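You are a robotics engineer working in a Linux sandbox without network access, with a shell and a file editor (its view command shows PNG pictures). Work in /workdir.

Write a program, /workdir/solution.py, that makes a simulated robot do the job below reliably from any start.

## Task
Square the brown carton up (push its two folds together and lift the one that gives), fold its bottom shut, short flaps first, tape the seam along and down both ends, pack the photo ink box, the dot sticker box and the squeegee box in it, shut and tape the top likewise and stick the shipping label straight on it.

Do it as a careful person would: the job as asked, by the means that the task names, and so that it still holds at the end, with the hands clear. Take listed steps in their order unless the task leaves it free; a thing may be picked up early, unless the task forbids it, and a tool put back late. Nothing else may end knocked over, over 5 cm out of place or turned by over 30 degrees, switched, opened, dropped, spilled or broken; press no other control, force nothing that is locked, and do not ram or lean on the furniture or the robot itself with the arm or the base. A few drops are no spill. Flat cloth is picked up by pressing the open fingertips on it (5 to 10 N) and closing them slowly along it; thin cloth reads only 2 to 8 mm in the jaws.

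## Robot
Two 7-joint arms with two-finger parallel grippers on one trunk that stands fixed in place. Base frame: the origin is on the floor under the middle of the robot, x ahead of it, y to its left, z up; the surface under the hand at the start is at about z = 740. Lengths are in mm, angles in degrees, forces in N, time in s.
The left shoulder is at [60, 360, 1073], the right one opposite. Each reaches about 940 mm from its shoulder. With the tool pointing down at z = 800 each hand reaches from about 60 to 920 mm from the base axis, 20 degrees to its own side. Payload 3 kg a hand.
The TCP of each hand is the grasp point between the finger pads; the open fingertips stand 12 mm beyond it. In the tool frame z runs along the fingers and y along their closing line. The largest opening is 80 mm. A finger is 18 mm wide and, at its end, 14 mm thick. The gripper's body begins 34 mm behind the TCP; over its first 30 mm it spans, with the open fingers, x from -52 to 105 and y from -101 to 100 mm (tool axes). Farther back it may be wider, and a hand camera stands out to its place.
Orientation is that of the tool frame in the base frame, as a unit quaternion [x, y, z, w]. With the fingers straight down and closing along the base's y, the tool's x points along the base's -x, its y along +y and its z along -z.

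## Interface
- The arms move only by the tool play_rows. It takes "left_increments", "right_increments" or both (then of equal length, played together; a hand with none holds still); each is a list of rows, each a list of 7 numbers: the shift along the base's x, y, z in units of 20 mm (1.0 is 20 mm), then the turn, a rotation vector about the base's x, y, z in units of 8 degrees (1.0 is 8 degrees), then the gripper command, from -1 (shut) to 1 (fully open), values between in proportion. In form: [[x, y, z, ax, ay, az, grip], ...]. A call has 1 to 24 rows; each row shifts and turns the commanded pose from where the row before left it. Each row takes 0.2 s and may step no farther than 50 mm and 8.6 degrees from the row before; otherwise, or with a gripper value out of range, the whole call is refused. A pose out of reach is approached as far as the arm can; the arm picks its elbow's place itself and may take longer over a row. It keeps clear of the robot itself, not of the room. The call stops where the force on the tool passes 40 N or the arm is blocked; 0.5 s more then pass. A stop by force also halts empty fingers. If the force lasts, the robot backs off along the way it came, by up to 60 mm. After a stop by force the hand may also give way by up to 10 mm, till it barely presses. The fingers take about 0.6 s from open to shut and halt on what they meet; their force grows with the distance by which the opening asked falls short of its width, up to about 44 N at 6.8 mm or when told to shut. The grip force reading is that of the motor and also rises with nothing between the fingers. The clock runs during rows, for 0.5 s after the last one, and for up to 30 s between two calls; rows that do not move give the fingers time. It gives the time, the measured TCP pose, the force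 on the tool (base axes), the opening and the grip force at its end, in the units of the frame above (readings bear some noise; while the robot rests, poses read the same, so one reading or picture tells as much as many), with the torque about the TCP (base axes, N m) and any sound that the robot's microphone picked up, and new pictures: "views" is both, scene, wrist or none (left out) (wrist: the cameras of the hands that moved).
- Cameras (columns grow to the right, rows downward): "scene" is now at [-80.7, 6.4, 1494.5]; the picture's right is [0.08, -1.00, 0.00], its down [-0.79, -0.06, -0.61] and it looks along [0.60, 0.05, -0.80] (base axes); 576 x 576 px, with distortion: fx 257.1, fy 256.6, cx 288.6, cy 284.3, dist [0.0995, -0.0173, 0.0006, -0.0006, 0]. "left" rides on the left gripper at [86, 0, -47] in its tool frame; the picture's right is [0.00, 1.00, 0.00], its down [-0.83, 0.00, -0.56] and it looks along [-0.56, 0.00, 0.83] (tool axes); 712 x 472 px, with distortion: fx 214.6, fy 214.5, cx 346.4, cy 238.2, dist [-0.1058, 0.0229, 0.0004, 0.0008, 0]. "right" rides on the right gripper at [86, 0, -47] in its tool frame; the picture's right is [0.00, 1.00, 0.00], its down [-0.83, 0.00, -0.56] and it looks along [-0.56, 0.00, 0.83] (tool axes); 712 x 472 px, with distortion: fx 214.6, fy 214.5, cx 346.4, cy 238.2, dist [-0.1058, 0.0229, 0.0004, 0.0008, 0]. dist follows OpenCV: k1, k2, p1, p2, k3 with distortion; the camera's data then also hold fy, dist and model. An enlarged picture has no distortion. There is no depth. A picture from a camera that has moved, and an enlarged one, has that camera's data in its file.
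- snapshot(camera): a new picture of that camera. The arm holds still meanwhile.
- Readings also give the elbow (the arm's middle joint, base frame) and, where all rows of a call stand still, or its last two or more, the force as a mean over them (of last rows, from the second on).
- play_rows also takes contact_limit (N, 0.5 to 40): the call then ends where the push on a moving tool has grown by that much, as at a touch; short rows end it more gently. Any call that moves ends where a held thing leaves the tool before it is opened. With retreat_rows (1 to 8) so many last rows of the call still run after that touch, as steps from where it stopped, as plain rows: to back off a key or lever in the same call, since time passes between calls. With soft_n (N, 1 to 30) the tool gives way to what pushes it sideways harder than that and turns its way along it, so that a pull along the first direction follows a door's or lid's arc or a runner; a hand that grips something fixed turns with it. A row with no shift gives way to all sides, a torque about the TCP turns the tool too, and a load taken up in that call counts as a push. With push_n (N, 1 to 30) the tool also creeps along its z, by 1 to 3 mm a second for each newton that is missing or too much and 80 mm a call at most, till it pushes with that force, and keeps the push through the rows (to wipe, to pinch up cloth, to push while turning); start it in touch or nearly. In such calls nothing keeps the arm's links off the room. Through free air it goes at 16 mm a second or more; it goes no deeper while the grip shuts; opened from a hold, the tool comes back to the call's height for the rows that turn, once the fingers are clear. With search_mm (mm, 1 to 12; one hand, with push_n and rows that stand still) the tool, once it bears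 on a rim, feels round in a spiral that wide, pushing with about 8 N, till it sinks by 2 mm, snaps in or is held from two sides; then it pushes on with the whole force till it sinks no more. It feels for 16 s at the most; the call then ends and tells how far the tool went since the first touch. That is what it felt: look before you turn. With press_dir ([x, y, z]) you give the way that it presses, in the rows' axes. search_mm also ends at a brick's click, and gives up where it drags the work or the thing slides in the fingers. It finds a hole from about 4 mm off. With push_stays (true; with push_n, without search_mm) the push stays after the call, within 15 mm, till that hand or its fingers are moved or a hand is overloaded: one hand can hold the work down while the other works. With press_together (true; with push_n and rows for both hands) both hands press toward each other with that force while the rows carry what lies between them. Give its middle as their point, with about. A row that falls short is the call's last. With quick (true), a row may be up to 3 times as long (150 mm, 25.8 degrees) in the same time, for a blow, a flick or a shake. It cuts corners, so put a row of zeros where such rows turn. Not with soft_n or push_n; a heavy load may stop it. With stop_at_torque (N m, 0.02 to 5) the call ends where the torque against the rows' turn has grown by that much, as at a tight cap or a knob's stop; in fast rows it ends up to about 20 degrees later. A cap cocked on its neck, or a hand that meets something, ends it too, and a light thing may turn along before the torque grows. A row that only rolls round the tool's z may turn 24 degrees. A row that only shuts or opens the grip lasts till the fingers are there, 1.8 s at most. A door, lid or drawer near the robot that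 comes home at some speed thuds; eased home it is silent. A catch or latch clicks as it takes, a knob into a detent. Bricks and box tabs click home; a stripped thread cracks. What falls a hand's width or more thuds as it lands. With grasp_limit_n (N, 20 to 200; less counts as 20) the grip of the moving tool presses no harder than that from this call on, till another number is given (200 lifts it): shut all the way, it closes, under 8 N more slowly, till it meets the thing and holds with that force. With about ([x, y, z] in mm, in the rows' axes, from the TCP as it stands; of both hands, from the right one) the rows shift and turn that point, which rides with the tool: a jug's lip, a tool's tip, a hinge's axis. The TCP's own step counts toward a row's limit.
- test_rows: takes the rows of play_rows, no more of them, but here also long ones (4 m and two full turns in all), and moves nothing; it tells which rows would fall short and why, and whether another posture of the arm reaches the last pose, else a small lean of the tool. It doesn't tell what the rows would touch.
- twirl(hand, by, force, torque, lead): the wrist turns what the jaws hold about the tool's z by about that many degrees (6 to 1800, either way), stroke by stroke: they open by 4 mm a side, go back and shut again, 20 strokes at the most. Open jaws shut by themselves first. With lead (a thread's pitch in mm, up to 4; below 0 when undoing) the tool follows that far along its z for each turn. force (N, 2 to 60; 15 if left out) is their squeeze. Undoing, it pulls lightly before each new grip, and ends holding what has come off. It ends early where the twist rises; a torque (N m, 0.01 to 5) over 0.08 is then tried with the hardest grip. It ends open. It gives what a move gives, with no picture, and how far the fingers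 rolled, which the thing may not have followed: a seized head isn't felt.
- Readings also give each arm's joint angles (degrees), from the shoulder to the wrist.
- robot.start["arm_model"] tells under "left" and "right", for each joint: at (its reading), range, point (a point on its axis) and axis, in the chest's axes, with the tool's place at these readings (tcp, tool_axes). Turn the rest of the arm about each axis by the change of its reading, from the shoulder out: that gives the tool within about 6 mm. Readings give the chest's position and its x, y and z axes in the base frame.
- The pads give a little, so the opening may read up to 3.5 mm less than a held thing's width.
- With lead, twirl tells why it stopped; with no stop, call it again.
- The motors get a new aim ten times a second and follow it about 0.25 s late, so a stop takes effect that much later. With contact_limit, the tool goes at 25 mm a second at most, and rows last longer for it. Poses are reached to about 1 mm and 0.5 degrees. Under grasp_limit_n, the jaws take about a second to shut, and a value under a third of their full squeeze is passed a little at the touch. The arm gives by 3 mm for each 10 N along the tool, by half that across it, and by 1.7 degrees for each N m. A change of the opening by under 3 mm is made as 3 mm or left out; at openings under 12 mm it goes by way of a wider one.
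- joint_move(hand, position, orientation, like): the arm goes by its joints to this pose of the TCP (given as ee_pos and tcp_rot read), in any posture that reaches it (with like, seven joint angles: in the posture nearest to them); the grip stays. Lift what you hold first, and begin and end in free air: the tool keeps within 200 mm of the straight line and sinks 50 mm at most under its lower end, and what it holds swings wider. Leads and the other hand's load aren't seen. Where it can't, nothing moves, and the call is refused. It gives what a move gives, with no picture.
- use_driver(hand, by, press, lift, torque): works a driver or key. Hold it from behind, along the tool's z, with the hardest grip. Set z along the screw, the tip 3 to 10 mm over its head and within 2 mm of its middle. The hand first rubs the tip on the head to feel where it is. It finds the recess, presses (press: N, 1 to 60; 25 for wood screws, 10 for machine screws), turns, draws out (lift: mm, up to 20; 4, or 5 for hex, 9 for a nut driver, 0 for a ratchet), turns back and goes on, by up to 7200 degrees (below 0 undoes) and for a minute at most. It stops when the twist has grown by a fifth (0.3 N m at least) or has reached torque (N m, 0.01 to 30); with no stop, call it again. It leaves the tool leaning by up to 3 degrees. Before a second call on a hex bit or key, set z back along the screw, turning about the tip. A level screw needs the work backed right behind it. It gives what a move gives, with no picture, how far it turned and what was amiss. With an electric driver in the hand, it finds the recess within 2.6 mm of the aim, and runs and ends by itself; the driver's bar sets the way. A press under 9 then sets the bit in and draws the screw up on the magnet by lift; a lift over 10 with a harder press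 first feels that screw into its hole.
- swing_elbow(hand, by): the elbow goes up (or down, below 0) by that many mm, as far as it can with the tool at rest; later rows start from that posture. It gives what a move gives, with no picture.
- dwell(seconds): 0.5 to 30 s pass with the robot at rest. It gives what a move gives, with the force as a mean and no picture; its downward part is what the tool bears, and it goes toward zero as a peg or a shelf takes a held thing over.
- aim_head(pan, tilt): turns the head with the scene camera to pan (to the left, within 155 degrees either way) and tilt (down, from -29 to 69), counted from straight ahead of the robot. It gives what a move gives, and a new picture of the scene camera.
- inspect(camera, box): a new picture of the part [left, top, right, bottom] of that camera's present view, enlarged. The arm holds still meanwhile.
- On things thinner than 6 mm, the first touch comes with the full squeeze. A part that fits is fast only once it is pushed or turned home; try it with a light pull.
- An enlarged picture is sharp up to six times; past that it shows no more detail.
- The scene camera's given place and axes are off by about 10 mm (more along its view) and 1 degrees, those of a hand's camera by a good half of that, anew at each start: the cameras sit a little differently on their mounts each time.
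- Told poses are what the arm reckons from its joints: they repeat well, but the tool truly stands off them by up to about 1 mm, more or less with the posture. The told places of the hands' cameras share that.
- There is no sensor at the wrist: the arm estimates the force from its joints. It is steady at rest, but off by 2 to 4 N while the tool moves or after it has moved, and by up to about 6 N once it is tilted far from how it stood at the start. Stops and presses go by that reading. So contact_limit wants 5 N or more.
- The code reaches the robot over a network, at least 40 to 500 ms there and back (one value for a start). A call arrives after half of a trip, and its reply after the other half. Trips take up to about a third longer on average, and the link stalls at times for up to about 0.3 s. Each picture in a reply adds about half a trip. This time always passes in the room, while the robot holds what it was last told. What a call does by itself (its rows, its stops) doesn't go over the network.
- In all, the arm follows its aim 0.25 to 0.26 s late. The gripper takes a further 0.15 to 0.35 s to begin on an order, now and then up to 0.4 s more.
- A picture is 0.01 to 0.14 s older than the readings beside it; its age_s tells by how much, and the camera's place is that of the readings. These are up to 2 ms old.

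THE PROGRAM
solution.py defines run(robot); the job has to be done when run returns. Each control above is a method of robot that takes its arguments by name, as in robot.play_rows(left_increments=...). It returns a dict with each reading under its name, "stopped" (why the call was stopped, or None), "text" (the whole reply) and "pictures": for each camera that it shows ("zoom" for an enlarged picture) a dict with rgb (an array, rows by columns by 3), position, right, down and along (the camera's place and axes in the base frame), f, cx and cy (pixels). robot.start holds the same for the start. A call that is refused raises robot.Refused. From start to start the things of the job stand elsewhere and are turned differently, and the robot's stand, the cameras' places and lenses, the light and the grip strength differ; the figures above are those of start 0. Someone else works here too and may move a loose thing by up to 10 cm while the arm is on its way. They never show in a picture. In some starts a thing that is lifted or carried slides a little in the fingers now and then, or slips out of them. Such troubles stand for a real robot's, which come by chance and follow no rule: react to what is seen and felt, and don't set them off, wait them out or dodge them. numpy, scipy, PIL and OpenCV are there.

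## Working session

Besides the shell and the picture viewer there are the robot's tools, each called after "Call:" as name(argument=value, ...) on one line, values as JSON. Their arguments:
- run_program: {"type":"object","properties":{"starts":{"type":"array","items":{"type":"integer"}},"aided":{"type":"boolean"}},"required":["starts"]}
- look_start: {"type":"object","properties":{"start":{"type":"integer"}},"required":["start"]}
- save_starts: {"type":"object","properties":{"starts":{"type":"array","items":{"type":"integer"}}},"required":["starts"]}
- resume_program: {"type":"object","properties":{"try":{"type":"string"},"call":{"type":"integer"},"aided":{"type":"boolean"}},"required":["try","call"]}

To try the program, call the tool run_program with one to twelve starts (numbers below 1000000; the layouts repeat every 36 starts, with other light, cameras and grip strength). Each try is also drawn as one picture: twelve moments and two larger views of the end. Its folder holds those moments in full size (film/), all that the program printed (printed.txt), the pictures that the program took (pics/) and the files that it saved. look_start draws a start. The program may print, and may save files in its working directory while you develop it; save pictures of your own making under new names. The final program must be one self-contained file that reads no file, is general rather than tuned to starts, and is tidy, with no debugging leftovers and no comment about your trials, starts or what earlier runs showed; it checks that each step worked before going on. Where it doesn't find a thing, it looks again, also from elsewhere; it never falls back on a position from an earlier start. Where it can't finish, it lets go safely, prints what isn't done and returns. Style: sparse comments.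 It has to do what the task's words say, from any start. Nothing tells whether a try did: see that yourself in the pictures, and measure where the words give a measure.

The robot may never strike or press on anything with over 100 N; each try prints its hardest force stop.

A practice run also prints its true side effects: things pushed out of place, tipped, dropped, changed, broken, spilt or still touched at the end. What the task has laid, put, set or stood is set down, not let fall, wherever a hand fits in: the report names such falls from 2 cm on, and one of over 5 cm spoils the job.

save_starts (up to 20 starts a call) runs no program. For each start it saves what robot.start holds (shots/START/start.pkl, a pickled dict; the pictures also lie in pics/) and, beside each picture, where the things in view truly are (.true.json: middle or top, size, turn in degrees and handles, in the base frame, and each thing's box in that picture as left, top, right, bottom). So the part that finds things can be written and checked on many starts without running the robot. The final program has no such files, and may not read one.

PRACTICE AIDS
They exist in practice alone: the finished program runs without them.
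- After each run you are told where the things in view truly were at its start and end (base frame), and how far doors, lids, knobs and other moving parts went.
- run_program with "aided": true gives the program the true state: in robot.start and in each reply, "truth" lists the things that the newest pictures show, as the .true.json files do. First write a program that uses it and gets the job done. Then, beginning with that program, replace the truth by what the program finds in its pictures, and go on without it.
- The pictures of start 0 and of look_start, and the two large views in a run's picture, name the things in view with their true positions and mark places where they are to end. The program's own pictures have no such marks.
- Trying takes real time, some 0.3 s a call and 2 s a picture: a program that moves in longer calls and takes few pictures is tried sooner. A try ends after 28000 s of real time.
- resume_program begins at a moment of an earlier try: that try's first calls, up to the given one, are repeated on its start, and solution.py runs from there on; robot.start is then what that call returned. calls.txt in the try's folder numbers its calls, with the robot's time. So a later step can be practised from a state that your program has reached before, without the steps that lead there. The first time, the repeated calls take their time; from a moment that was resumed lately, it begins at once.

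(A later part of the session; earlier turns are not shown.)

```bash
cd /workdir; ls; wc -l src/*.py dev/*.py
```

```text
__pycache__
dev
old
p.py
p_old.py
pics
runs
shots
solution.py
src
st
start0
tab.py
   80 src/00_base.py
  200 src/10_arm.py
   54 src/20_things.py
   84 src/30_poses.py
  108 src/40_job.py
   57 src/50_tape.py
  100 src/60_pack.py
   26 src/70_label.py
    2 src/90_run.py
  112 dev/bik.py
   77 dev/cam.py
   27 dev/col.py
    8 dev/ed.py
   35 dev/fake.py
  114 dev/harness.py
   37 dev/kin.py
    7 dev/lg.py
   70 dev/lib0.py
   14 dev/mont.py
   58 dev/off.py
   79 dev/plan.py
   77 dev/sim.py
 1426 total
```

```bash
cd /workdir; cat src/00_base.py src/10_arm.py
```

```text
"""Squares up a flat carton, tapes its bottom, packs it, tapes its top and labels it."""
import itertools
import cv2
import numpy as np
from scipy.spatial.transform import Rotation

TABLE=740.0
HANDS=('left','right')
OTHER={'left':'right','right':'left'}
SIDE={'left':1,'right':-1}
Z=np.array([0.0,0.0,1.0])

class Trouble(Exception):
    """A step did not go as planned."""

def vec(*values): return np.array(values,float)
def norm(v,axis=-1): return np.linalg.norm(v,axis=axis)
def unit(v): return np.asarray(v,float)/norm(v)
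def sin(a): return np.sin(np.radians(a))
def cos(a): return np.cos(np.radians(a))
def heading(a): return vec(cos(a),sin(a),0)
def bearing(v): return float(np.degrees(np.arctan2(v[1],v[0])))
def wrap(a,period=360): return (a+period/2)%period-period/2
def turn(axis,angle): return Rotation.from_rotvec(unit(axis)*np.radians(angle)).as_matrix()
def spin(a): return np.array([[cos(a),-sin(a),0],[sin(a),cos(a),0],[0,0,1]])
def on_table(p): return vec(p[0],p[1],TABLE)

def frame(z,x):
    z=unit(z); x=unit(x-z*np.dot(x,z))
    return np.column_stack([x,np.cross(z,x),z])

def lean(toward,angle,camera_low=True):
    """Fingers down and tipped toward a level direction, closing across it."""
    x=toward*cos(angle)+Z*sin(angle)
    return frame(toward*sin(angle)-Z*cos(angle),-x if camera_low else x)

def tip(point,R,opening=0):
    """The pose whose lowest fingertip corner is level with the point."""
    return point-12*R[:,2]+Z*(9*abs(R[2,0])+(opening/2+14)*abs(R[2,1])),R,opening

def shifted(pose,by,opening=None): return pose[0]+by,pose[1],pose[2] if opening is None else opening

def ease(n):
    k=np.arange(n); speed=np.minimum(1,np.minimum((k+1)/2,(n-k-0.5)/2.5))
    return np.cumsum(speed)/speed.sum()

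class Glide:
    """A straight move; the tool's z swings the short way and the tool rolls about it."""
    def __init__(self,a,b,long_way=False):
        self.p,self.R,self.shift,self.opening=a[0],a[1],b[0]-a[0],b[2]
        axis=np.cross(a[1][:,2],b[1][:,2])
        self.swing=axis/(norm(axis)+1e-12)*np.arctan2(norm(axis),a[1][:,2]@b[1][:,2])
        self.roll=bearing((Rotation.from_rotvec(self.swing).as_matrix()@a[1]).T@b[1][:,0])
        if long_way: self.roll-=360*np.sign(self.roll)
    def at(self,k): return self.p+self.shift*k,Rotation.from_rotvec(self.swing*k).as_matrix()@self.R@spin(self.roll*k),self.opening
    def steps(self,mm,degrees): return max(norm(self.shift)/mm,np.hypot(self.roll,np.degrees(norm(self.swing)))/degrees)

class Box:
    def __init__(self,middle,axes,half): self.middle,self.axes,self.half=middle,axes,np.asarray(half,float)
    def distance(self,points):
        q=abs((points-self.middle)@self.axes)-self.half
        return norm(np.maximum(q,0))+np.minimum(q.max(-1),0)

def shell(low,high,pitch):
    axes=[np.linspace(a,b,int((b-a)/pitch)+2) for a,b in zip(low,high)]
    points=np.stack(np.meshgrid(*axes),-1).reshape(-1,3)
    return points[((points==low)|(points==high)).any(1)]

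FINGER=shell((-9,0,-37),(9,1,12),7)
PALM=np.vstack([shell((-21,-101,-100),(21,101,-35),12),shell((-31,-45,-110),(31,45,-70),15),shell((-52,-15,-85),(-30,15,-48),10),
                shell((75,-14,-85),(105,14,-56),10),shell((21,-6,-80),(75,6,-62),12),
                [44*heading(a)-Z*z for a in range(0,360,20) for z in range(110,230,15)]])

def hand_points(pose):
    finger=FINGER.copy(); finger[:,1]=pose[2]/2+finger[:,1]*np.interp(finger[:,2],[-37,12],[25,14])
    return pose[0]+np.vstack([finger,finger*(1,-1,1),PALM])@pose[1].T

def clearance(poses,boxes):
    points=np.vstack([hand_points(pose) for pose in poses])
    return min([box.distance(points).min() for box in boxes],default=99)

class Arm:
    """Kinematics of one arm for many postures at once, with balls for its bulk."""
    RADII=vec(*[60]*8,35,35,60,60,46,46,46,26,26,26,26,20,20,50,25)
    def __init__(self,model,chest,side):
        self.side=side; self.zero=np.array(model['at']); self.low,self.high=np.array(model['range'],float).T
        self.low[[0,2,3]],self.high[[0,2]]=(-135,-135,22),(135,135)
        self.points=np.array(model['point'])+chest; self.axes=np.array([unit(a) for a in model['axis']])
        self.tcp=np.array(model['tcp'])+chest; self.tool=Rotation.from_matrix(np.array(model['tool_axes']).T).as_matrix()
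        self.load=np.array([(0,0,-150)]*2)
        self.cross=[np.cross(np.eye(3),a) for a in self.axes]
        self.seeds=self.low+(self.high-self.low)*np.random.default_rng(0).uniform(0.1,0.9,(120,7))
    def forward(self,q):
        n=len(q); R=np.tile(np.eye(3),(n,1,1)); t=np.zeros((n,3)); points,axes=np.empty((2,n,7,3))
        angle=(q-self.zero)[:,:,None,None]; s,c=sin(angle),1-cos(angle)
        for i,K in enumerate(self.cross):
            points[:,i]=R@self.points[i]+t; axes[:,i]=R@self.axes[i]
            R=R+R@(s[:,i]*K+c[:,i]*(K@K)); t=points[:,i]-R@self.points[i]
        return R@self.tcp+t,R@self.tool,points,axes
    def solve(self,pose,q,rounds,clip=False):
        for k in range(rounds+1):
            state=p,R,points,axes=self.forward(q)
            miss=np.hstack([(pose[0]-p)/1000,Rotation.from_matrix(pose[1]@R.transpose(0,2,1)).as_rotvec()])
            if k==rounds: return q,norm(miss*[1000,1000,1000,300,300,300]),state
            J=np.concatenate([np.cross(axes,p[:,None]-points)/1000,axes],2)
            change=(J@np.linalg.solve(J.transpose(0,2,1)@J+1e-5*np.eye(6),miss[...,None]))[...,0]
            q=q+np.degrees(change*np.minimum(1,0.4/(abs(change).max(1,keepdims=True)+1e-9)))
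            if clip: q=np.clip(q,self.low+3,self.high-3)
    def postures(self,pose,q):
        found,miss,_=self.solve(pose,np.vstack([q,self.seeds]),30,True); kept=[]
        for x in found[miss<2]:
            if all(abs(x-y).max()>7 for y in kept): kept.append(x)
        return np.array(kept).reshape(-1,7)
    def balls(self,state):
        p,R,P,W=state; W=W*np.where(np.arange(7)%2,1,-self.side)[:,None]
        C=[P[:,2]-k*W[:,2] for k in (220,150,80)]+[P[:,3]+k*W[:,3] for k in (-60,0,60)]+[P[:,4]-k*W[:,4] for k in (300,220)]
        C+=[P[:,4]-k*W[:,4]-75*W[:,5] for k in (150,80)]+[P[:,5]+k*W[:,5] for k in (-70,10)]+[P[:,6]-k*W[:,6] for k in (160,95,30)]
        C+=[p+R@vec(0,y,-70) for y in (-75,-25,25,75)]+[p+R@vec(90,0,-68),p+R@vec(-35,0,-68)]+[p+R@x for x in self.load]
        return np.stack(C,1)
    def comfort(self,q,state):
        """Degrees left to the joint limits; less where the arm is nearly stretched or the elbow nears the table or the head's post."""
        elbow=state[2][:,3]; stretch=norm(state[2][:,5]-state[2][:,1])
        return np.min([np.minimum(q-self.low,self.high-q).min(1),720-stretch,(elbow[:,2]-930)/5,(norm(elbow[:,:2]-(-110,0))-160)/3],0)
    def spare(self,pose):
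        """How much farther the wrist could reach."""
        way=pose[0]-210*pose[1][:,2]-self.points[1]; axial=way@pose[1][:,2]
        return 720-np.hypot(axial,np.sqrt(way@way-axial**2)-88)
    def follow(self,poses,q):
        score=np.full(len(q),30.0); trace=[]
        for pose in poses:
            q,miss,state=self.solve(pose,q,2); trace.append(self.balls(state))
            score=np.min([score,self.comfort(q,state),np.where(miss>5,-50,99)],0)
        return q,score,np.stack(trace,1)

def apart(a,b):
    """Score for the gap between two arms' ball traces."""
    a,b,radii=a[...,:-2,:],b[...,:-2,:],Arm.RADII[:-2]
    square=(a*a).sum(-1)[...,None]+(b*b).sum(-1)[...,None,:]-2*a@np.swapaxes(b,-1,-2)
    return ((np.sqrt(abs(square))-radii[:,None]-radii).min((-3,-2,-1))-10)/1.5

def dense(steps,held):
    """Closely spaced poses of both hands along steps, each a dict of poses by hand."""
    path={h:[steps[0].get(h,held[h])] for h in HANDS}
    for step in steps[1:]:
        glides={h:Glide(path[h][-1],step.get(h,path[h][-1])) for h in HANDS}
        n=int(max(g.steps(40,10) for g in glides.values()))+1
        for h,g in glides.items(): path[h]+=[g.at(k/n) for k in range(1,n+1)]
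    return path

class Way:
    """One arm's way to the start of a path: a glide or a joint move, and the posture it ends in."""
    def __init__(self,glide,posture,cost,score,transit):
        self.glide,self.posture,self.cost,self.score,self.transit=glide,posture,cost,score,transit
        self.trace=self.end=None

class Plan:
    def __init__(self,score,value,rise,entry,ways,order,first):
        self.score,self.value,self.rise,self.entry,self.ways,self.order,self.first=score,value,rise,entry,ways,order,first

class Bot:
    """Moves the two arms by absolute poses (place, axes, opening)."""
    def __init__(self,robot,start):
        self.robot,self.last=robot,robot.start
        self.arm={h:Arm(start['arm_model'][h],np.array(start['chest position']),SIDE[h]) for h in HANDS}
        self.aim={h:self.pose(h) for h in HANDS}
        self.room=[]
    def pose(self,h): return np.array(self.last[h+'_ee_pos']),Rotation.from_quat(self.last[h+'_tcp_rot']).as_matrix(),self.width(h)
    def width(self,h): return self.last[h+'_grip_width']
    def force(self,h): return np.array(self.last[h+'_wrist_force'])
    def joints(self,h): return np.array(self.last[h+'_joint angles'])
    def balls(self,h): return self.arm[h].balls(self.arm[h].forward(self.joints(h)[None]))[0]

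    def play(self,steps,**options):
        """One row for each step. Returns whether a touch, where one is asked for, ended the move."""
        rows={h:[] for h in steps[0]}
        for step in steps:
            for h,(p,R,opening) in step.items():
                twist=Rotation.from_matrix(R@self.aim[h][1].T).as_rotvec(degrees=True)
                rows[h].append(np.r_[(p-self.aim[h][0])/20,twist/8,np.clip(opening/40-1,-1,1)].tolist()); self.aim[h]=p,R,opening
        for i in range(0,len(steps),24):
            try:
                self.last=self.robot.play_rows(**{h+'_increments':rows[h][i:i+24] for h in rows},**options)
                fault=self.last['stopped'] or next((str(v) for k,v in self.last.items() if 'out of reach' in k),None)
                touched=bool(self.last['stopped']) and 'contact_limit' in options
            except self.robot.Refused as refusal: fault,touched=str(refusal),False
            if fault:
                for h in rows: self.aim[h]=self.pose(h)[:2]+self.aim[h][2:]
                if touched: return True
                raise Trouble(fault)
        return False
    def sweep(self,glides,step=45,swing=8.4,hold=0,**options):
        need=max(g.steps(step,swing) for g in glides.values()); n=1 if need*step<=6 else 3
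        while np.diff(np.r_[0,ease(n)]).max()*need>1: n+=1
        return self.play([{h:g.at(k) for h,g in glides.items()} for k in np.r_[ease(n),np.ones(hold)]],**options)
    def go(self,poses,**options): return self.sweep({h:Glide(self.aim[h],pose) for h,pose in poses.items()},**options)
    def grip(self,h,opening,**options): self.go({h:shifted(self.aim[h],0,opening)},hold=2,**options)

    def raised(self,h,pose,ceiling):
        lowest=np.r_[hand_points(pose)[:,2],pose[0][2]+self.arm[h].load@pose[1][2]-Arm.RADII[-2:]].min()
        return shifted(pose,Z*max(0,ceiling-lowest))
    def free(self,trace):
        """Score for the gap between ball traces and the room."""
        gap=(trace[...,:15,2]-Arm.RADII[:15]-TABLE).min((-2,-1))
        for box in self.room: gap=np.minimum(gap,(box.distance(trace)-Arm.RADII).min((-2,-1)))
        return gap/1.5
    def ways(self,h,rise,entry,ceiling):
        arm=self.arm[h]; q=self.joints(h)[None]
        if entry is None: return [Way(None,q[0],0,30,self.balls(h)[None].repeat(10,0))]
        up=Glide(self.aim[h],rise); q=arm.follow([up.at(k) for k in np.linspace(0,1,6)],q)[0]; out=[]
        slack=max(0,20-arm.comfort(q,arm.forward(q))[0]); fade=np.linspace(1,0,10)
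        for long_way in (False,True):
            glide=Glide(rise,entry,long_way); n=9*(int(glide.steps(40,10)/9)+1)
            if abs(glide.roll)<300:
                end,score,trace=arm.follow([glide.at(k/n) for k in range(n+1)],q)
                out.append(Way(glide,end[0],long_way,score[0]+min(slack,15)*(score[0]>0),trace[0,::n//9]))
        for end in arm.postures(entry,q):
            line=end+(q-end)*fade[:,None]; state=arm.forward(line)
            out.append(Way(None,end,2+norm(end-q[0])/80,(arm.comfort(line,state)+slack*fade).min(),arm.balls(state)))
        for way in out:
            dip=(way.transit[:,:,2]-Arm.RADII)[:,6:].min()-ceiling
            way.score=min(way.score,self.free(way.transit)+slack,35+dip)
        return out
    def options(self,h,ways,poses):
        ends,scores,traces=self.arm[h].follow(poses,np.array([way.posture for way in ways]))
        for way,end,score,trace in zip(ways,ends,np.minimum(scores,self.free(traces)),traces):
            way.end,way.score,way.trace=end,min(way.score,score),trace
        return ways
    def best_trace(self,h,poses):
        """Score and ball trace of the arm's best posture for a path, from wherever."""
        starts=self.arm[h].postures(poses[0],self.joints(h))
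        if not len(starts): return -50,None
        _,scores,traces=self.arm[h].follow(poses,starts); scores=np.minimum(scores,self.free(traces))
        return scores.max(),traces[scores.argmax()]
    def plan(self,steps,ceiling,later=None):
        """Picks postures for the hands in the first step that last through all steps.

        The hands get there above the ceiling. Later steps are those that the left arm
        goes on to without a break, while the right one starts anew."""
        rise={h:self.raised(h,self.aim[h],ceiling) for h in steps[0]}
        entry={h:self.raised(h,steps[0][h],ceiling) for h in steps[0]}
        path=dense([entry]+steps,self.aim)
        ways={h:self.options(h,self.ways(h,rise.get(h),entry.get(h),ceiling),path[h]) for h in HANDS}
        if later:
            path=dense(later,{h:path[h][-1] for h in HANDS}); right=self.best_trace('right',path['right'])[1]
            _,scores,traces=self.arm['left'].follow(path['left'],np.array([way.end for way in ways['left']]))
            if right is not None: scores=np.minimum(scores,apart(traces,right))
            for way,score in zip(ways['left'],np.minimum(scores,self.free(traces))): way.score=min(way.score,score)
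        best=None; shortlist=[sorted(ways[h],key=lambda way:way.cost-min(way.score,20))[:12] for h in HANDS]
        for a,b in itertools.product(*shortlist):
            if best and min(a.score,b.score,20)-a.cost-b.cost<=best.value: continue
            orders=[(min(apart(a.transit,b.transit[:1]),apart(a.transit[-1:],b.transit),20),HANDS),
                    (min(apart(a.transit[:1],b.transit),apart(a.transit,b.transit[-1:]),20),HANDS[::-1])]
            if a.glide and b.glide: orders.insert(0,(min(apart(a.transit,b.transit),20),None))
            passing,order=max(orders,key=lambda o:o[0])
            score=min(a.score,b.score,passing,apart(a.trace,b.trace)); value=score-a.cost-b.cost
            if not best or value>best.value: best=Plan(score,value,rise,entry,dict(left=a,right=b),order,steps[0])
        return best
    def enter(self,plan):
        """Takes the hands over the ceiling to the first step of a plan."""
        if plan.score<0: raise Trouble('no posture fits the move')
        if any(norm(plan.rise[h][0]-self.aim[h][0])>1 for h in plan.rise): self.go(plan.rise)
        if plan.order is None: self.sweep({h:plan.ways[h].glide for h in HANDS})
        for h in plan.order or ():
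            if plan.ways[h].glide: self.sweep({h:plan.ways[h].glide})
            elif h in plan.entry: self.swing(h,plan.entry[h],plan.ways[h].posture)
        if any(norm(plan.first[h][0]-self.aim[h][0])+abs(plan.first[h][2]-self.aim[h][2])>1 for h in plan.first): self.go(plan.first)
    def swing(self,h,pose,posture):
        try: self.last=self.robot.joint_move(hand=h,position=pose[0].tolist(),orientation=Rotation.from_matrix(pose[1]).as_quat().tolist(),like=posture.tolist())
        except self.robot.Refused as refusal: raise Trouble(str(refusal)) from None
        self.aim[h]=self.pose(h)[:2]+self.aim[h][2:]
        if self.last['stopped']: raise Trouble(self.last['stopped'])
    def best(self,choices,ceiling,good=10):
        """Plans (steps, note) pairs in turn until one is good; returns the best plan and its note."""
        plans=[]
        for steps,note in choices:
            plans.append((self.plan(steps,ceiling),note))
            if plans[-1][0].score>=good: break
        return max(plans,key=lambda x:x[0].score,default=(None,None))
    def spare(self,steps): return min(self.arm[h].spare(pose) for step in steps for h,pose in step.items())
    def ready(self,steps,ceiling,later=None): self.enter(self.plan(steps,ceiling,later))
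```

```bash
cd /workdir; cat src/20_things.py src/30_poses.py src/40_job.py
```

```text
CARD=3.5
ITEMS={'photo ink box':(105,42,42),'dot sticker box':(58,56,38),'squeegee box':(90,54,24)}
SIZES=dict(ITEMS,feeder=(120,118,75))
LABEL_HEIGHT=75

class Block:
    """A box that stands on the table, or on something of the given height."""
    def __init__(self,name,middle,yaw,base=0): self.name,self.middle,self.yaw,self.base,self.size=name,on_table(middle),yaw,base,vec(*SIZES[name])
    def box(self): return Box(self.middle+Z*(self.base+self.size[2]/2),spin(self.yaw),self.size/2)

class Carton:
    """Lying, its middle is that of the wall it lies on. The flaps are the upper ones: left, right, far, near."""
    def __init__(self,middle,yaw,stance='lying',skew=2,flaps=(0,0,0,0)): self.middle,self.yaw,self.stance,self.skew,self.flaps=on_table(middle),yaw,stance,skew,vec(*flaps)
    def like(self,**changes): return Carton(**{**vars(self),**changes})
    @property
    def left(self): return -heading(self.yaw)
    @property
    def far(self): return heading(self.yaw+90)
    @property
    def top(self): return 178.75 if self.stance=='inverted' else 104.75
    @property
    def ceiling(self): return TABLE+30+(160*sin(self.skew) if self.stance=='lying' else self.top+75*cos(self.flaps).max())
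    def at(self,along,across,up=0): return self.middle+self.left*along+self.far*across+Z*(self.top+up)
    def outline(self):
        """Points round its foot."""
        side=-self.left*cos(self.skew)+self.far*sin(self.skew)
        if self.stance=='lying': return self.middle-self.left*75+shell((-180,-126,0),(180,126,10),20)@spin(self.yaw).T
        return self.middle+shell((-108,-78,0),(108,78,10),20)@np.array([self.left,side,Z])
    def plates(self):
        u,v,up,base=-self.left,self.far,Z,self.middle+Z*(self.top-52.5)
        if self.stance=='lying':
            v,up=Z,-self.far; base=self.middle+u*75*cos(self.skew)+Z*(75*sin(self.skew)+CARD+2)
        side=u*cos(self.skew)+v*sin(self.skew); out=u*sin(self.skew)-v*cos(self.skew); plates=[]
        walls=[(-105*u-1.75*out,-out,side,75,72,0),(105*u+1.75*out,out,side,75,72,0),(75*side+1.75*v,v,u,106,105,1.75),(-75*side-1.75*v,-v,u,106,105,1.75)]
        for (offset,normal,edge,half,flap_half,lift),angle in zip(walls,self.flaps):
            plates.append(Box(base+offset,np.column_stack([normal,edge,up]),(1.75,half,50.75)))
            along=up*cos(angle)-normal*sin(angle)
            plates.append(Box(base+offset+up*(49+lift)+along*38.5,np.column_stack([np.cross(edge,along),edge,along]),(1.75,flap_half,38.5)))
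            if self.stance!='upright': plates.append(Box(base+offset-up*88.5,np.column_stack([normal,edge,up]),(1.75,flap_half,37.75)))
        return plates

class Gun:
    """The tape gun. Its x runs from the middle of the handle toward the roller, and z is up where it lies."""
    ROLLER=vec(235,-33,0)
    ROLL=vec(127,25,0)
    GRIP=vec(35,0,0),lean(vec(1,0,0),30)
    def __init__(self,middle,yaw): self.middle,self.yaw=on_table(middle),yaw
    def boxes(self):
        parts=(((0,0,29),(60,12,17)),((127,25,29),(55,55,29)),((160,-20,29),(90,28,29)))
        return [Box(self.middle+spin(self.yaw)@vec(*middle),spin(self.yaw),half) for middle,half in parts]
    def grasp(self,along=35,tilt=30,camera_low=True,roll=0,opening=60):
        axis=heading(self.yaw)
        return self.middle+Z*29+axis*along,turn(axis,roll)@lean(axis,tilt,camera_low),opening

def both(pose): return {h:pose(h) for h in HANDS}
def right_only(poses): return [dict(right=pose) for pose in poses]

def drag_hands(k,z): return dict(left=(k.middle+k.left*55+Z*z,lean(-k.left,8),0),right=(k.middle-k.left*180+Z*z,lean(k.left,0,False),0))

def fold_hands(k,angle,squeeze=None,z=0,lag=None):
    """Fingers against the two folds of the lying carton; the right one carries its fold up."""
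    u=-k.left; x=80*np.clip((angle-25)/65,0,1)**1.3; late=np.clip((angle-45)/45,0,1); tilt=6+32*late; R=lean(u,tilt)
    if squeeze is None: squeeze=np.interp(angle,[8,25,40],[9,3,0])
    if lag is not None: x,late=80,1
    left=k.middle+u*(x+0.8*squeeze-105)+Z*(2.2+18*sin(tilt)+np.interp(angle,[10,30],[0,2.5])+z)-12*R[:,2]+9*R[:,0]
    right=k.middle+u*(x-1.2*squeeze+114+150*cos(angle))+Z*(9+150*sin(angle)-8*late+z)
    return dict(left=(left,R,50),right=(right,lean(-u,-4,False),50))

def pinch_hands(k,opening=0,z=0,out=75):
    """Each hand on one long flap of the upturned carton."""
    wall=75*(k.far*sin(k.skew)-k.left*cos(k.skew))+1.75*k.far
    return both(lambda h:(k.middle-SIDE[h]*(wall-k.left*out)+Z*(240+z),lean(-k.left*SIDE[h],28),opening))

def short_hands(k,x,z):
    """The back of a finger x inside each short flap's crease."""
    def hand(h):
        inward=-SIDE[h]*k.left; R=frame(inward*sin(10)-Z*cos(10),-k.far)
        return k.at(0,0,z-4.5)+inward*(x-105)-40*(inward*cos(10)+Z*sin(10))-12*R[:,2],R,80
    return both(hand)

def hold_hand(k,z): return tip(k.at(0,-42,z),lean(k.far,8),80)
def far_hand(k,across,z): return tip(k.at(70,across,z),lean(spin(np.interp(across,[65,150],[45,60]))@-k.far,45))
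def near_hand(k,across,z): return tip(k.at(-50,-across,z),lean(k.far,12))
def straddle_hand(k,z): return tip(k.at(52,0,z),lean(spin(45)@-k.far,45),70)
def beside_hand(k,z): return tip(k.at(40,60,z),lean(spin(25)@-k.far,40))

def long_arc(angle):
    flared=[(165,22),(158,22),(150,22),(141,27),(133,32),(120,42),(107,52)] if angle<-8 else [(118,57),(106,57)]
    return flared+[(95,57),(85,57),(75,55),(65,50),(56,41),(49,31),(44,20),(40,9),(38,2),(38,-1)]

def long_steps(k):
    far,near=long_arc(k.flaps[2]),long_arc(k.flaps[3])
    steps=[dict(left=far_hand(k,*far[0]),right=hold_hand(k,100)),dict(right=hold_hand(k,-21))]+[dict(left=far_hand(k,*p)) for p in far[::3]]
    steps+=right_only([hold_hand(k,100),near_hand(k,near[0][0],90),near_hand(k,*near[0]),near_hand(k,*near[-1])])
    return steps+[dict(left=straddle_hand(k,-6))]

def gun_hand(k,grip,along,up,pitch):
    """The right hand's pose for the roller's axle over the seam, with the handle ahead and pitched up."""
    x=-cos(pitch)*k.left-sin(pitch)*Z; y=-sin(pitch)*k.left+cos(pitch)*Z; axes=np.column_stack([x,y,np.cross(x,y)])
    return k.at(along,0,up+1.75)+axes@(grip[0]-Gun.ROLLER),axes@grip[1],0

def roller_hand(k,grip,run,pitch,press,drag=2):
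    """The same for a point run mm along the tape from mid seam, aimed so that the yielding arm presses with that force."""
    end=np.sign(run); over=abs(run)-108.5; normal=heading(90-end*90*np.clip(over/20,0,1))[:2]
    axle=vec(end*min(abs(run),108.5),-max(over-20,0))+12*normal
    force=press*normal-drag*vec(normal[1],-normal[0])
    lever=200*vec(-sin(pitch),cos(pitch))-33*vec(cos(pitch),sin(pitch))
    along,up=axle-0.25*(force-(0,3.5))-4.4e-5*(force@lever-315*cos(pitch))*lever
    return gun_hand(k,grip,along,up,pitch)

def tape_steps(k,grip):
    first=[(-150,20,98),(-112,-52,100),(-112,5,100),(-105,9,80),(-40,10,80)]; rest=[(110,9,75),(135,14,60),(130,-4,36),(114,-58,34),(185,-15,55),(170,60,75)]
    steps=right_only(gun_hand(k,grip,*p) for p in first)+[dict(left=p) for p in (straddle_hand(k,25),beside_hand(k,20),beside_hand(k,-8))]
    return steps+right_only(gun_hand(k,grip,*p) for p in rest)

def clamp_hands(middle,yaw,turned,tilt,squeeze):
    """Both hands' open fingertips on the end walls of a carton that is turned about its seam."""
    up=turn(-heading(yaw),turned)@Z
    def hand(h):
        inward=SIDE[h]*heading(yaw); R=frame(inward*cos(tilt)-up*sin(tilt),-up)
        return middle-inward*(108.5-squeeze+9*abs(sin(tilt)))-12*R[:,2],R,80
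    return both(hand)

def flare_hands(k,long,angle,z=0):
    """A finger inside each short or each long flap; of the long ones the left hand takes the near one."""
    def hand(h):
        out,R=SIDE[h]*k.left,lean(k.far,0)
        if long: out,R=(-k.far,lean(-k.left,38,False)) if h=='left' else (k.far,turn(k.left,-10)@lean(k.left,0,False))
        point=k.at(15*long,0,3.5*long-3.25)+out*(106.75-30*long+54*sin(angle)-2*cos(angle))+Z*(54*cos(angle)+2*sin(angle)+9*abs(R[2,0])+z)
        return point+40*R[:,1]*np.sign(R[:,1]@out)-12*R[:,2],R,80
    return both(hand)

def block_hand(block,yaw,tilt,offset=0,roll=0,camera_low=False):
    """A grasp from above, with the fingers tipped toward yaw and that far along it from the block's middle."""
    toward=heading(yaw); R=turn(toward,roll)@lean(toward,tilt,camera_low)
    depth=min(14+27*abs(sin(roll)),block.size[2]-3-9*sin(tilt)-50*abs(sin(roll)))
    return block.middle+Z*(block.base+block.size[2]-depth)+toward*offset-12*R[:,2],R,80

class Job:
    def __init__(self,bot,eye):
        self.bot,self.eye=bot,eye
        self.corner=self.along=self.back=self.carton=self.gun=self.gun_home=None
        self.blocks={}; self.grip=Gun.GRIP
    def place(self,along,back): return self.corner+self.along*along+self.back*back
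    def outward(self,spot): return bearing(spot-self.bot.arm['left'].points[1])
    def furnish(self):
        """The wall, with the leaflets that stand before it."""
        slope=self.back*sin(20)+Z*cos(20); face=np.cross(self.along,slope)
        self.bot.room=[Box(self.place(0,900)+Z*600,np.column_stack([self.along,self.back,Z]),(2000,200,900)),
                       Box(self.place(850,485)+slope*140-face*100,np.column_stack([self.along,slope,face]),(700,140,100))]
    @property
    def ceiling(self): return max(self.carton.ceiling,TABLE+LABEL_HEIGHT+30)
    def others(self,but=None): return [b.box() for b in self.blocks.values() if b is not but]+self.gun.boxes()
    def choose(self,wish,carton_at,steps_of,overhang=15,turns=(0,)):
        """The carton nearest to a wished place that the hands can work on, clear of everything else."""
        best=None; things=self.others()
        shifts=sorted(itertools.product(range(-120,46,15),range(-60,46,15),turns),key=lambda s:norm(vec(*s)*(1,1,3)))
        for shift in shifts:
            value=-norm(vec(*shift)*(1,1,3))/15
            if best and value<=best[0]: break
            k=carton_at(self.place(*np.add(wish,shift[:2]))); k.yaw+=shift[2]; steps=steps_of(k); foot=k.outline()
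            value+=min(0,self.bot.spare(steps)-25)+min(0,((foot-self.corner)@self.back).min()+overhang)
            if best and value<=best[0]: continue
            low=[pose for step in steps for pose in step.values() if pose[0][2]<TABLE+200]
            gap=min([box.distance(foot).min() for box in things]+[clearance(low,things) if low else 99])
            value+=min(0,gap-12)*0.7
            if not best or value>best[0]: best=value,k
        return best[1]
    def taping_place(self,stance,flaps):
        def steps(k):
            work=long_steps(k)+tape_steps(k,Gun.GRIP)
            if stance=='upright': return work+[clamp_hands(k.middle+Z*70,k.yaw,180,-46,-30)]
            return work+[pinch_hands(k.like(skew=a)) for a in (90,133)]+[short_hands(k,-25,58),clamp_hands(k.middle+Z*100,k.yaw,0,46,-20)]
        return self.choose((340,165),lambda spot:Carton(spot,self.outward(spot)+PAR['dy'],stance,90,flaps),steps)

    def drag(self):
        """Draws the flat carton to a clear place."""
        k=self.carton; bot=self.bot
        goal=self.choose((360,130),lambda spot:Carton(spot,bearing(self.along)),lambda c:[fold_hands(c,2,-12)]+[fold_hands(c,a) for a in (40,55,70,80,92)],50,(0,-6,-12))
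        bot.ready([drag_hands(k,70),drag_hands(k,20),drag_hands(goal,20)],self.ceiling)
        bot.go(drag_hands(k,35)); bot.go(drag_hands(k,20),step=8)
        bot.go(drag_hands(goal,20),step=15,swing=3); bot.go(drag_hands(goal,120))
        self.carton=goal; self.eye.carton(goal)

    def open_up(self):
        """Pushes the two folds together and lifts the right one."""
        k=self.carton; bot=self.bot
        bot.ready([fold_hands(k,2,-12,25)]+[fold_hands(k,a) for a in (2,40,70,92)],self.ceiling)
        bot.go(fold_hands(k,2,-12,0.5),step=10); bot.go(fold_hands(k,2,0),step=6); bot.go(fold_hands(k,2),step=3)
        bot.play([fold_hands(k,a) for a in np.linspace(2,25,11)[1:]])
        bot.play([fold_hands(k,a) for a in 25+67*ease(14)])
        bot.play(right_only(fold_hands(k,a,0,lag=True)['right'] for a in 92-62*ease(10)))
        bot.go(dict(left=(bot.aim['left'][0]+k.left*40+Z*120,lean(-k.left,10),50),right=shifted(bot.aim['right'],Z*100-k.left*20)))
        k.middle,k.skew=k.middle-k.left*80,43; self.eye.carton(k)

    def stand(self):
        """Takes the carton by its upper bottom flap and stands it bottom up."""
        k=self.carton; bot=self.bot; rise=150*sin(k.skew)+7
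        goal=self.choose((375,150),lambda spot:k.like(middle=spot,stance='inverted'),lambda c:[pinch_hands(c),pinch_hands(c,34,55,55)],0)
        grasp=k.middle-k.left*75*cos(k.skew)-k.far*102+Z*rise,frame(k.far,k.left),60
        def hang(z): return goal.middle+k.far*(rise/2-1)+Z*(z+102),turn(k.left,90)@grasp[1],0
        path=[shifted(grasp,Z*10-k.far*70),grasp,shifted(grasp,Z*120,0),hang(170),hang(126)]
        bot.ready([dict(left=self.aside(),right=path[0])]+right_only(path[1:]),self.ceiling)
        bot.go(dict(right=grasp),step=20); bot.grip('right',0)
        bot.go(dict(right=path[2]),step=30); bot.go(dict(right=path[3])); bot.go(dict(right=path[4]),step=12)
        bot.grip('right',50); bot.go(dict(right=shifted(bot.aim['right'],Z*90)))
        self.carton=goal; self.eye.carton(goal)
    def aside(self): return self.place(-40,250)+Z*320,lean(self.along,15),80

    def square(self):
        """Pinches both long flaps, carries the carton to the taping place and shears it past square, so that it springs back square."""
        k=self.carton; bot=self.bot; goal=self.taping_place('inverted',(0,0,0,0))
        def sheared(skew,*args): return pinch_hands(goal.like(skew=skew),*args)
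        bot.ready([pinch_hands(k,34,55,55),pinch_hands(k),sheared(92),sheared(133)],self.ceiling)
        self.eye.carton(k)
        bot.go(pinch_hands(k,34,55,55)); bot.go(pinch_hands(k,34,0,55),step=25); bot.go(pinch_hands(k,12,0,55)); bot.go(pinch_hands(k,12),step=10); bot.go(pinch_hands(k),hold=1)
        def partway(x): return k.like(middle=k.middle+(goal.middle-k.middle)*x,yaw=k.yaw+(goal.yaw-k.yaw)*x,skew=k.skew+(92-k.skew)*x)
        bot.play([pinch_hands(partway(x),0,4*min(1,4*x,4-4*x)) for x in ease(14)])
        bot.play([sheared(a) for a in 92+41*ease(9)]); bot.play([sheared(a) for a in 133-41*ease(9)])
        bot.go(sheared(92,40)); bot.go(sheared(92,40,60,100))
        self.carton=goal; self.eye.carton(goal)

    def fold_short(self):
        """Folds both short flaps at once and past flat, so that they stay low."""
        k=self.carton; bot=self.bot
        arc=[(-25,58),(-16,58),(-4,56),(8,52),(20,45),(30,35),(36,22),(38,8),(36,-4),(32,-13),(28,-19),(25,-22)]
        if k.flaps[:2].min()<-8: arc=[(-98,20),(-86,20),(-76,30),(-61,44),(-43,53)]+arc
        bot.ready([short_hands(k,*p) for p in arc[::3]],self.ceiling)
        bot.play([short_hands(k,*p) for p in arc[1:]])
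        bot.play([short_hands(k,*p) for p in [(25,-15),(25,0),(25,20),(20,50),(10,90),(0,110)]])
        k.flaps[:2]=70; self.eye.carton(k)

    def fold_long(self):
        """The right hand holds the short flaps flush for the far flap, then folds the near one. The left ends holding both."""
        k=self.carton; bot=self.bot; far,near=long_arc(k.flaps[2]),long_arc(k.flaps[3])
        bot.ready(long_steps(k),self.ceiling,tape_steps(k,Gun.GRIP))
        bot.go(dict(right=hold_hand(k,-21)),step=30)
        bot.play([dict(left=far_hand(k,*p)) for p in far[1:]])
        bot.go(dict(left=far_hand(k,38,-6),right=hold_hand(k,100)))
        bot.go(dict(right=near_hand(k,near[0][0]+5,95))); k.flaps[:3]=90; self.eye.carton(k)
        bot.go(dict(right=near_hand(k,*near[0])))
        bot.play(right_only(near_hand(k,*p) for p in near[1:]+[(38,-3)]))
        k.flaps[3]=90; self.eye.carton(k)
        bot.go(dict(left=shifted(far_hand(k,38,33),0,70))); bot.go(dict(left=straddle_hand(k,33))); bot.go(dict(left=straddle_hand(k,-6)),step=15)
        bot.go(dict(right=shifted(near_hand(k,60,150),-k.left*80))); self.eye.carton(k)
```

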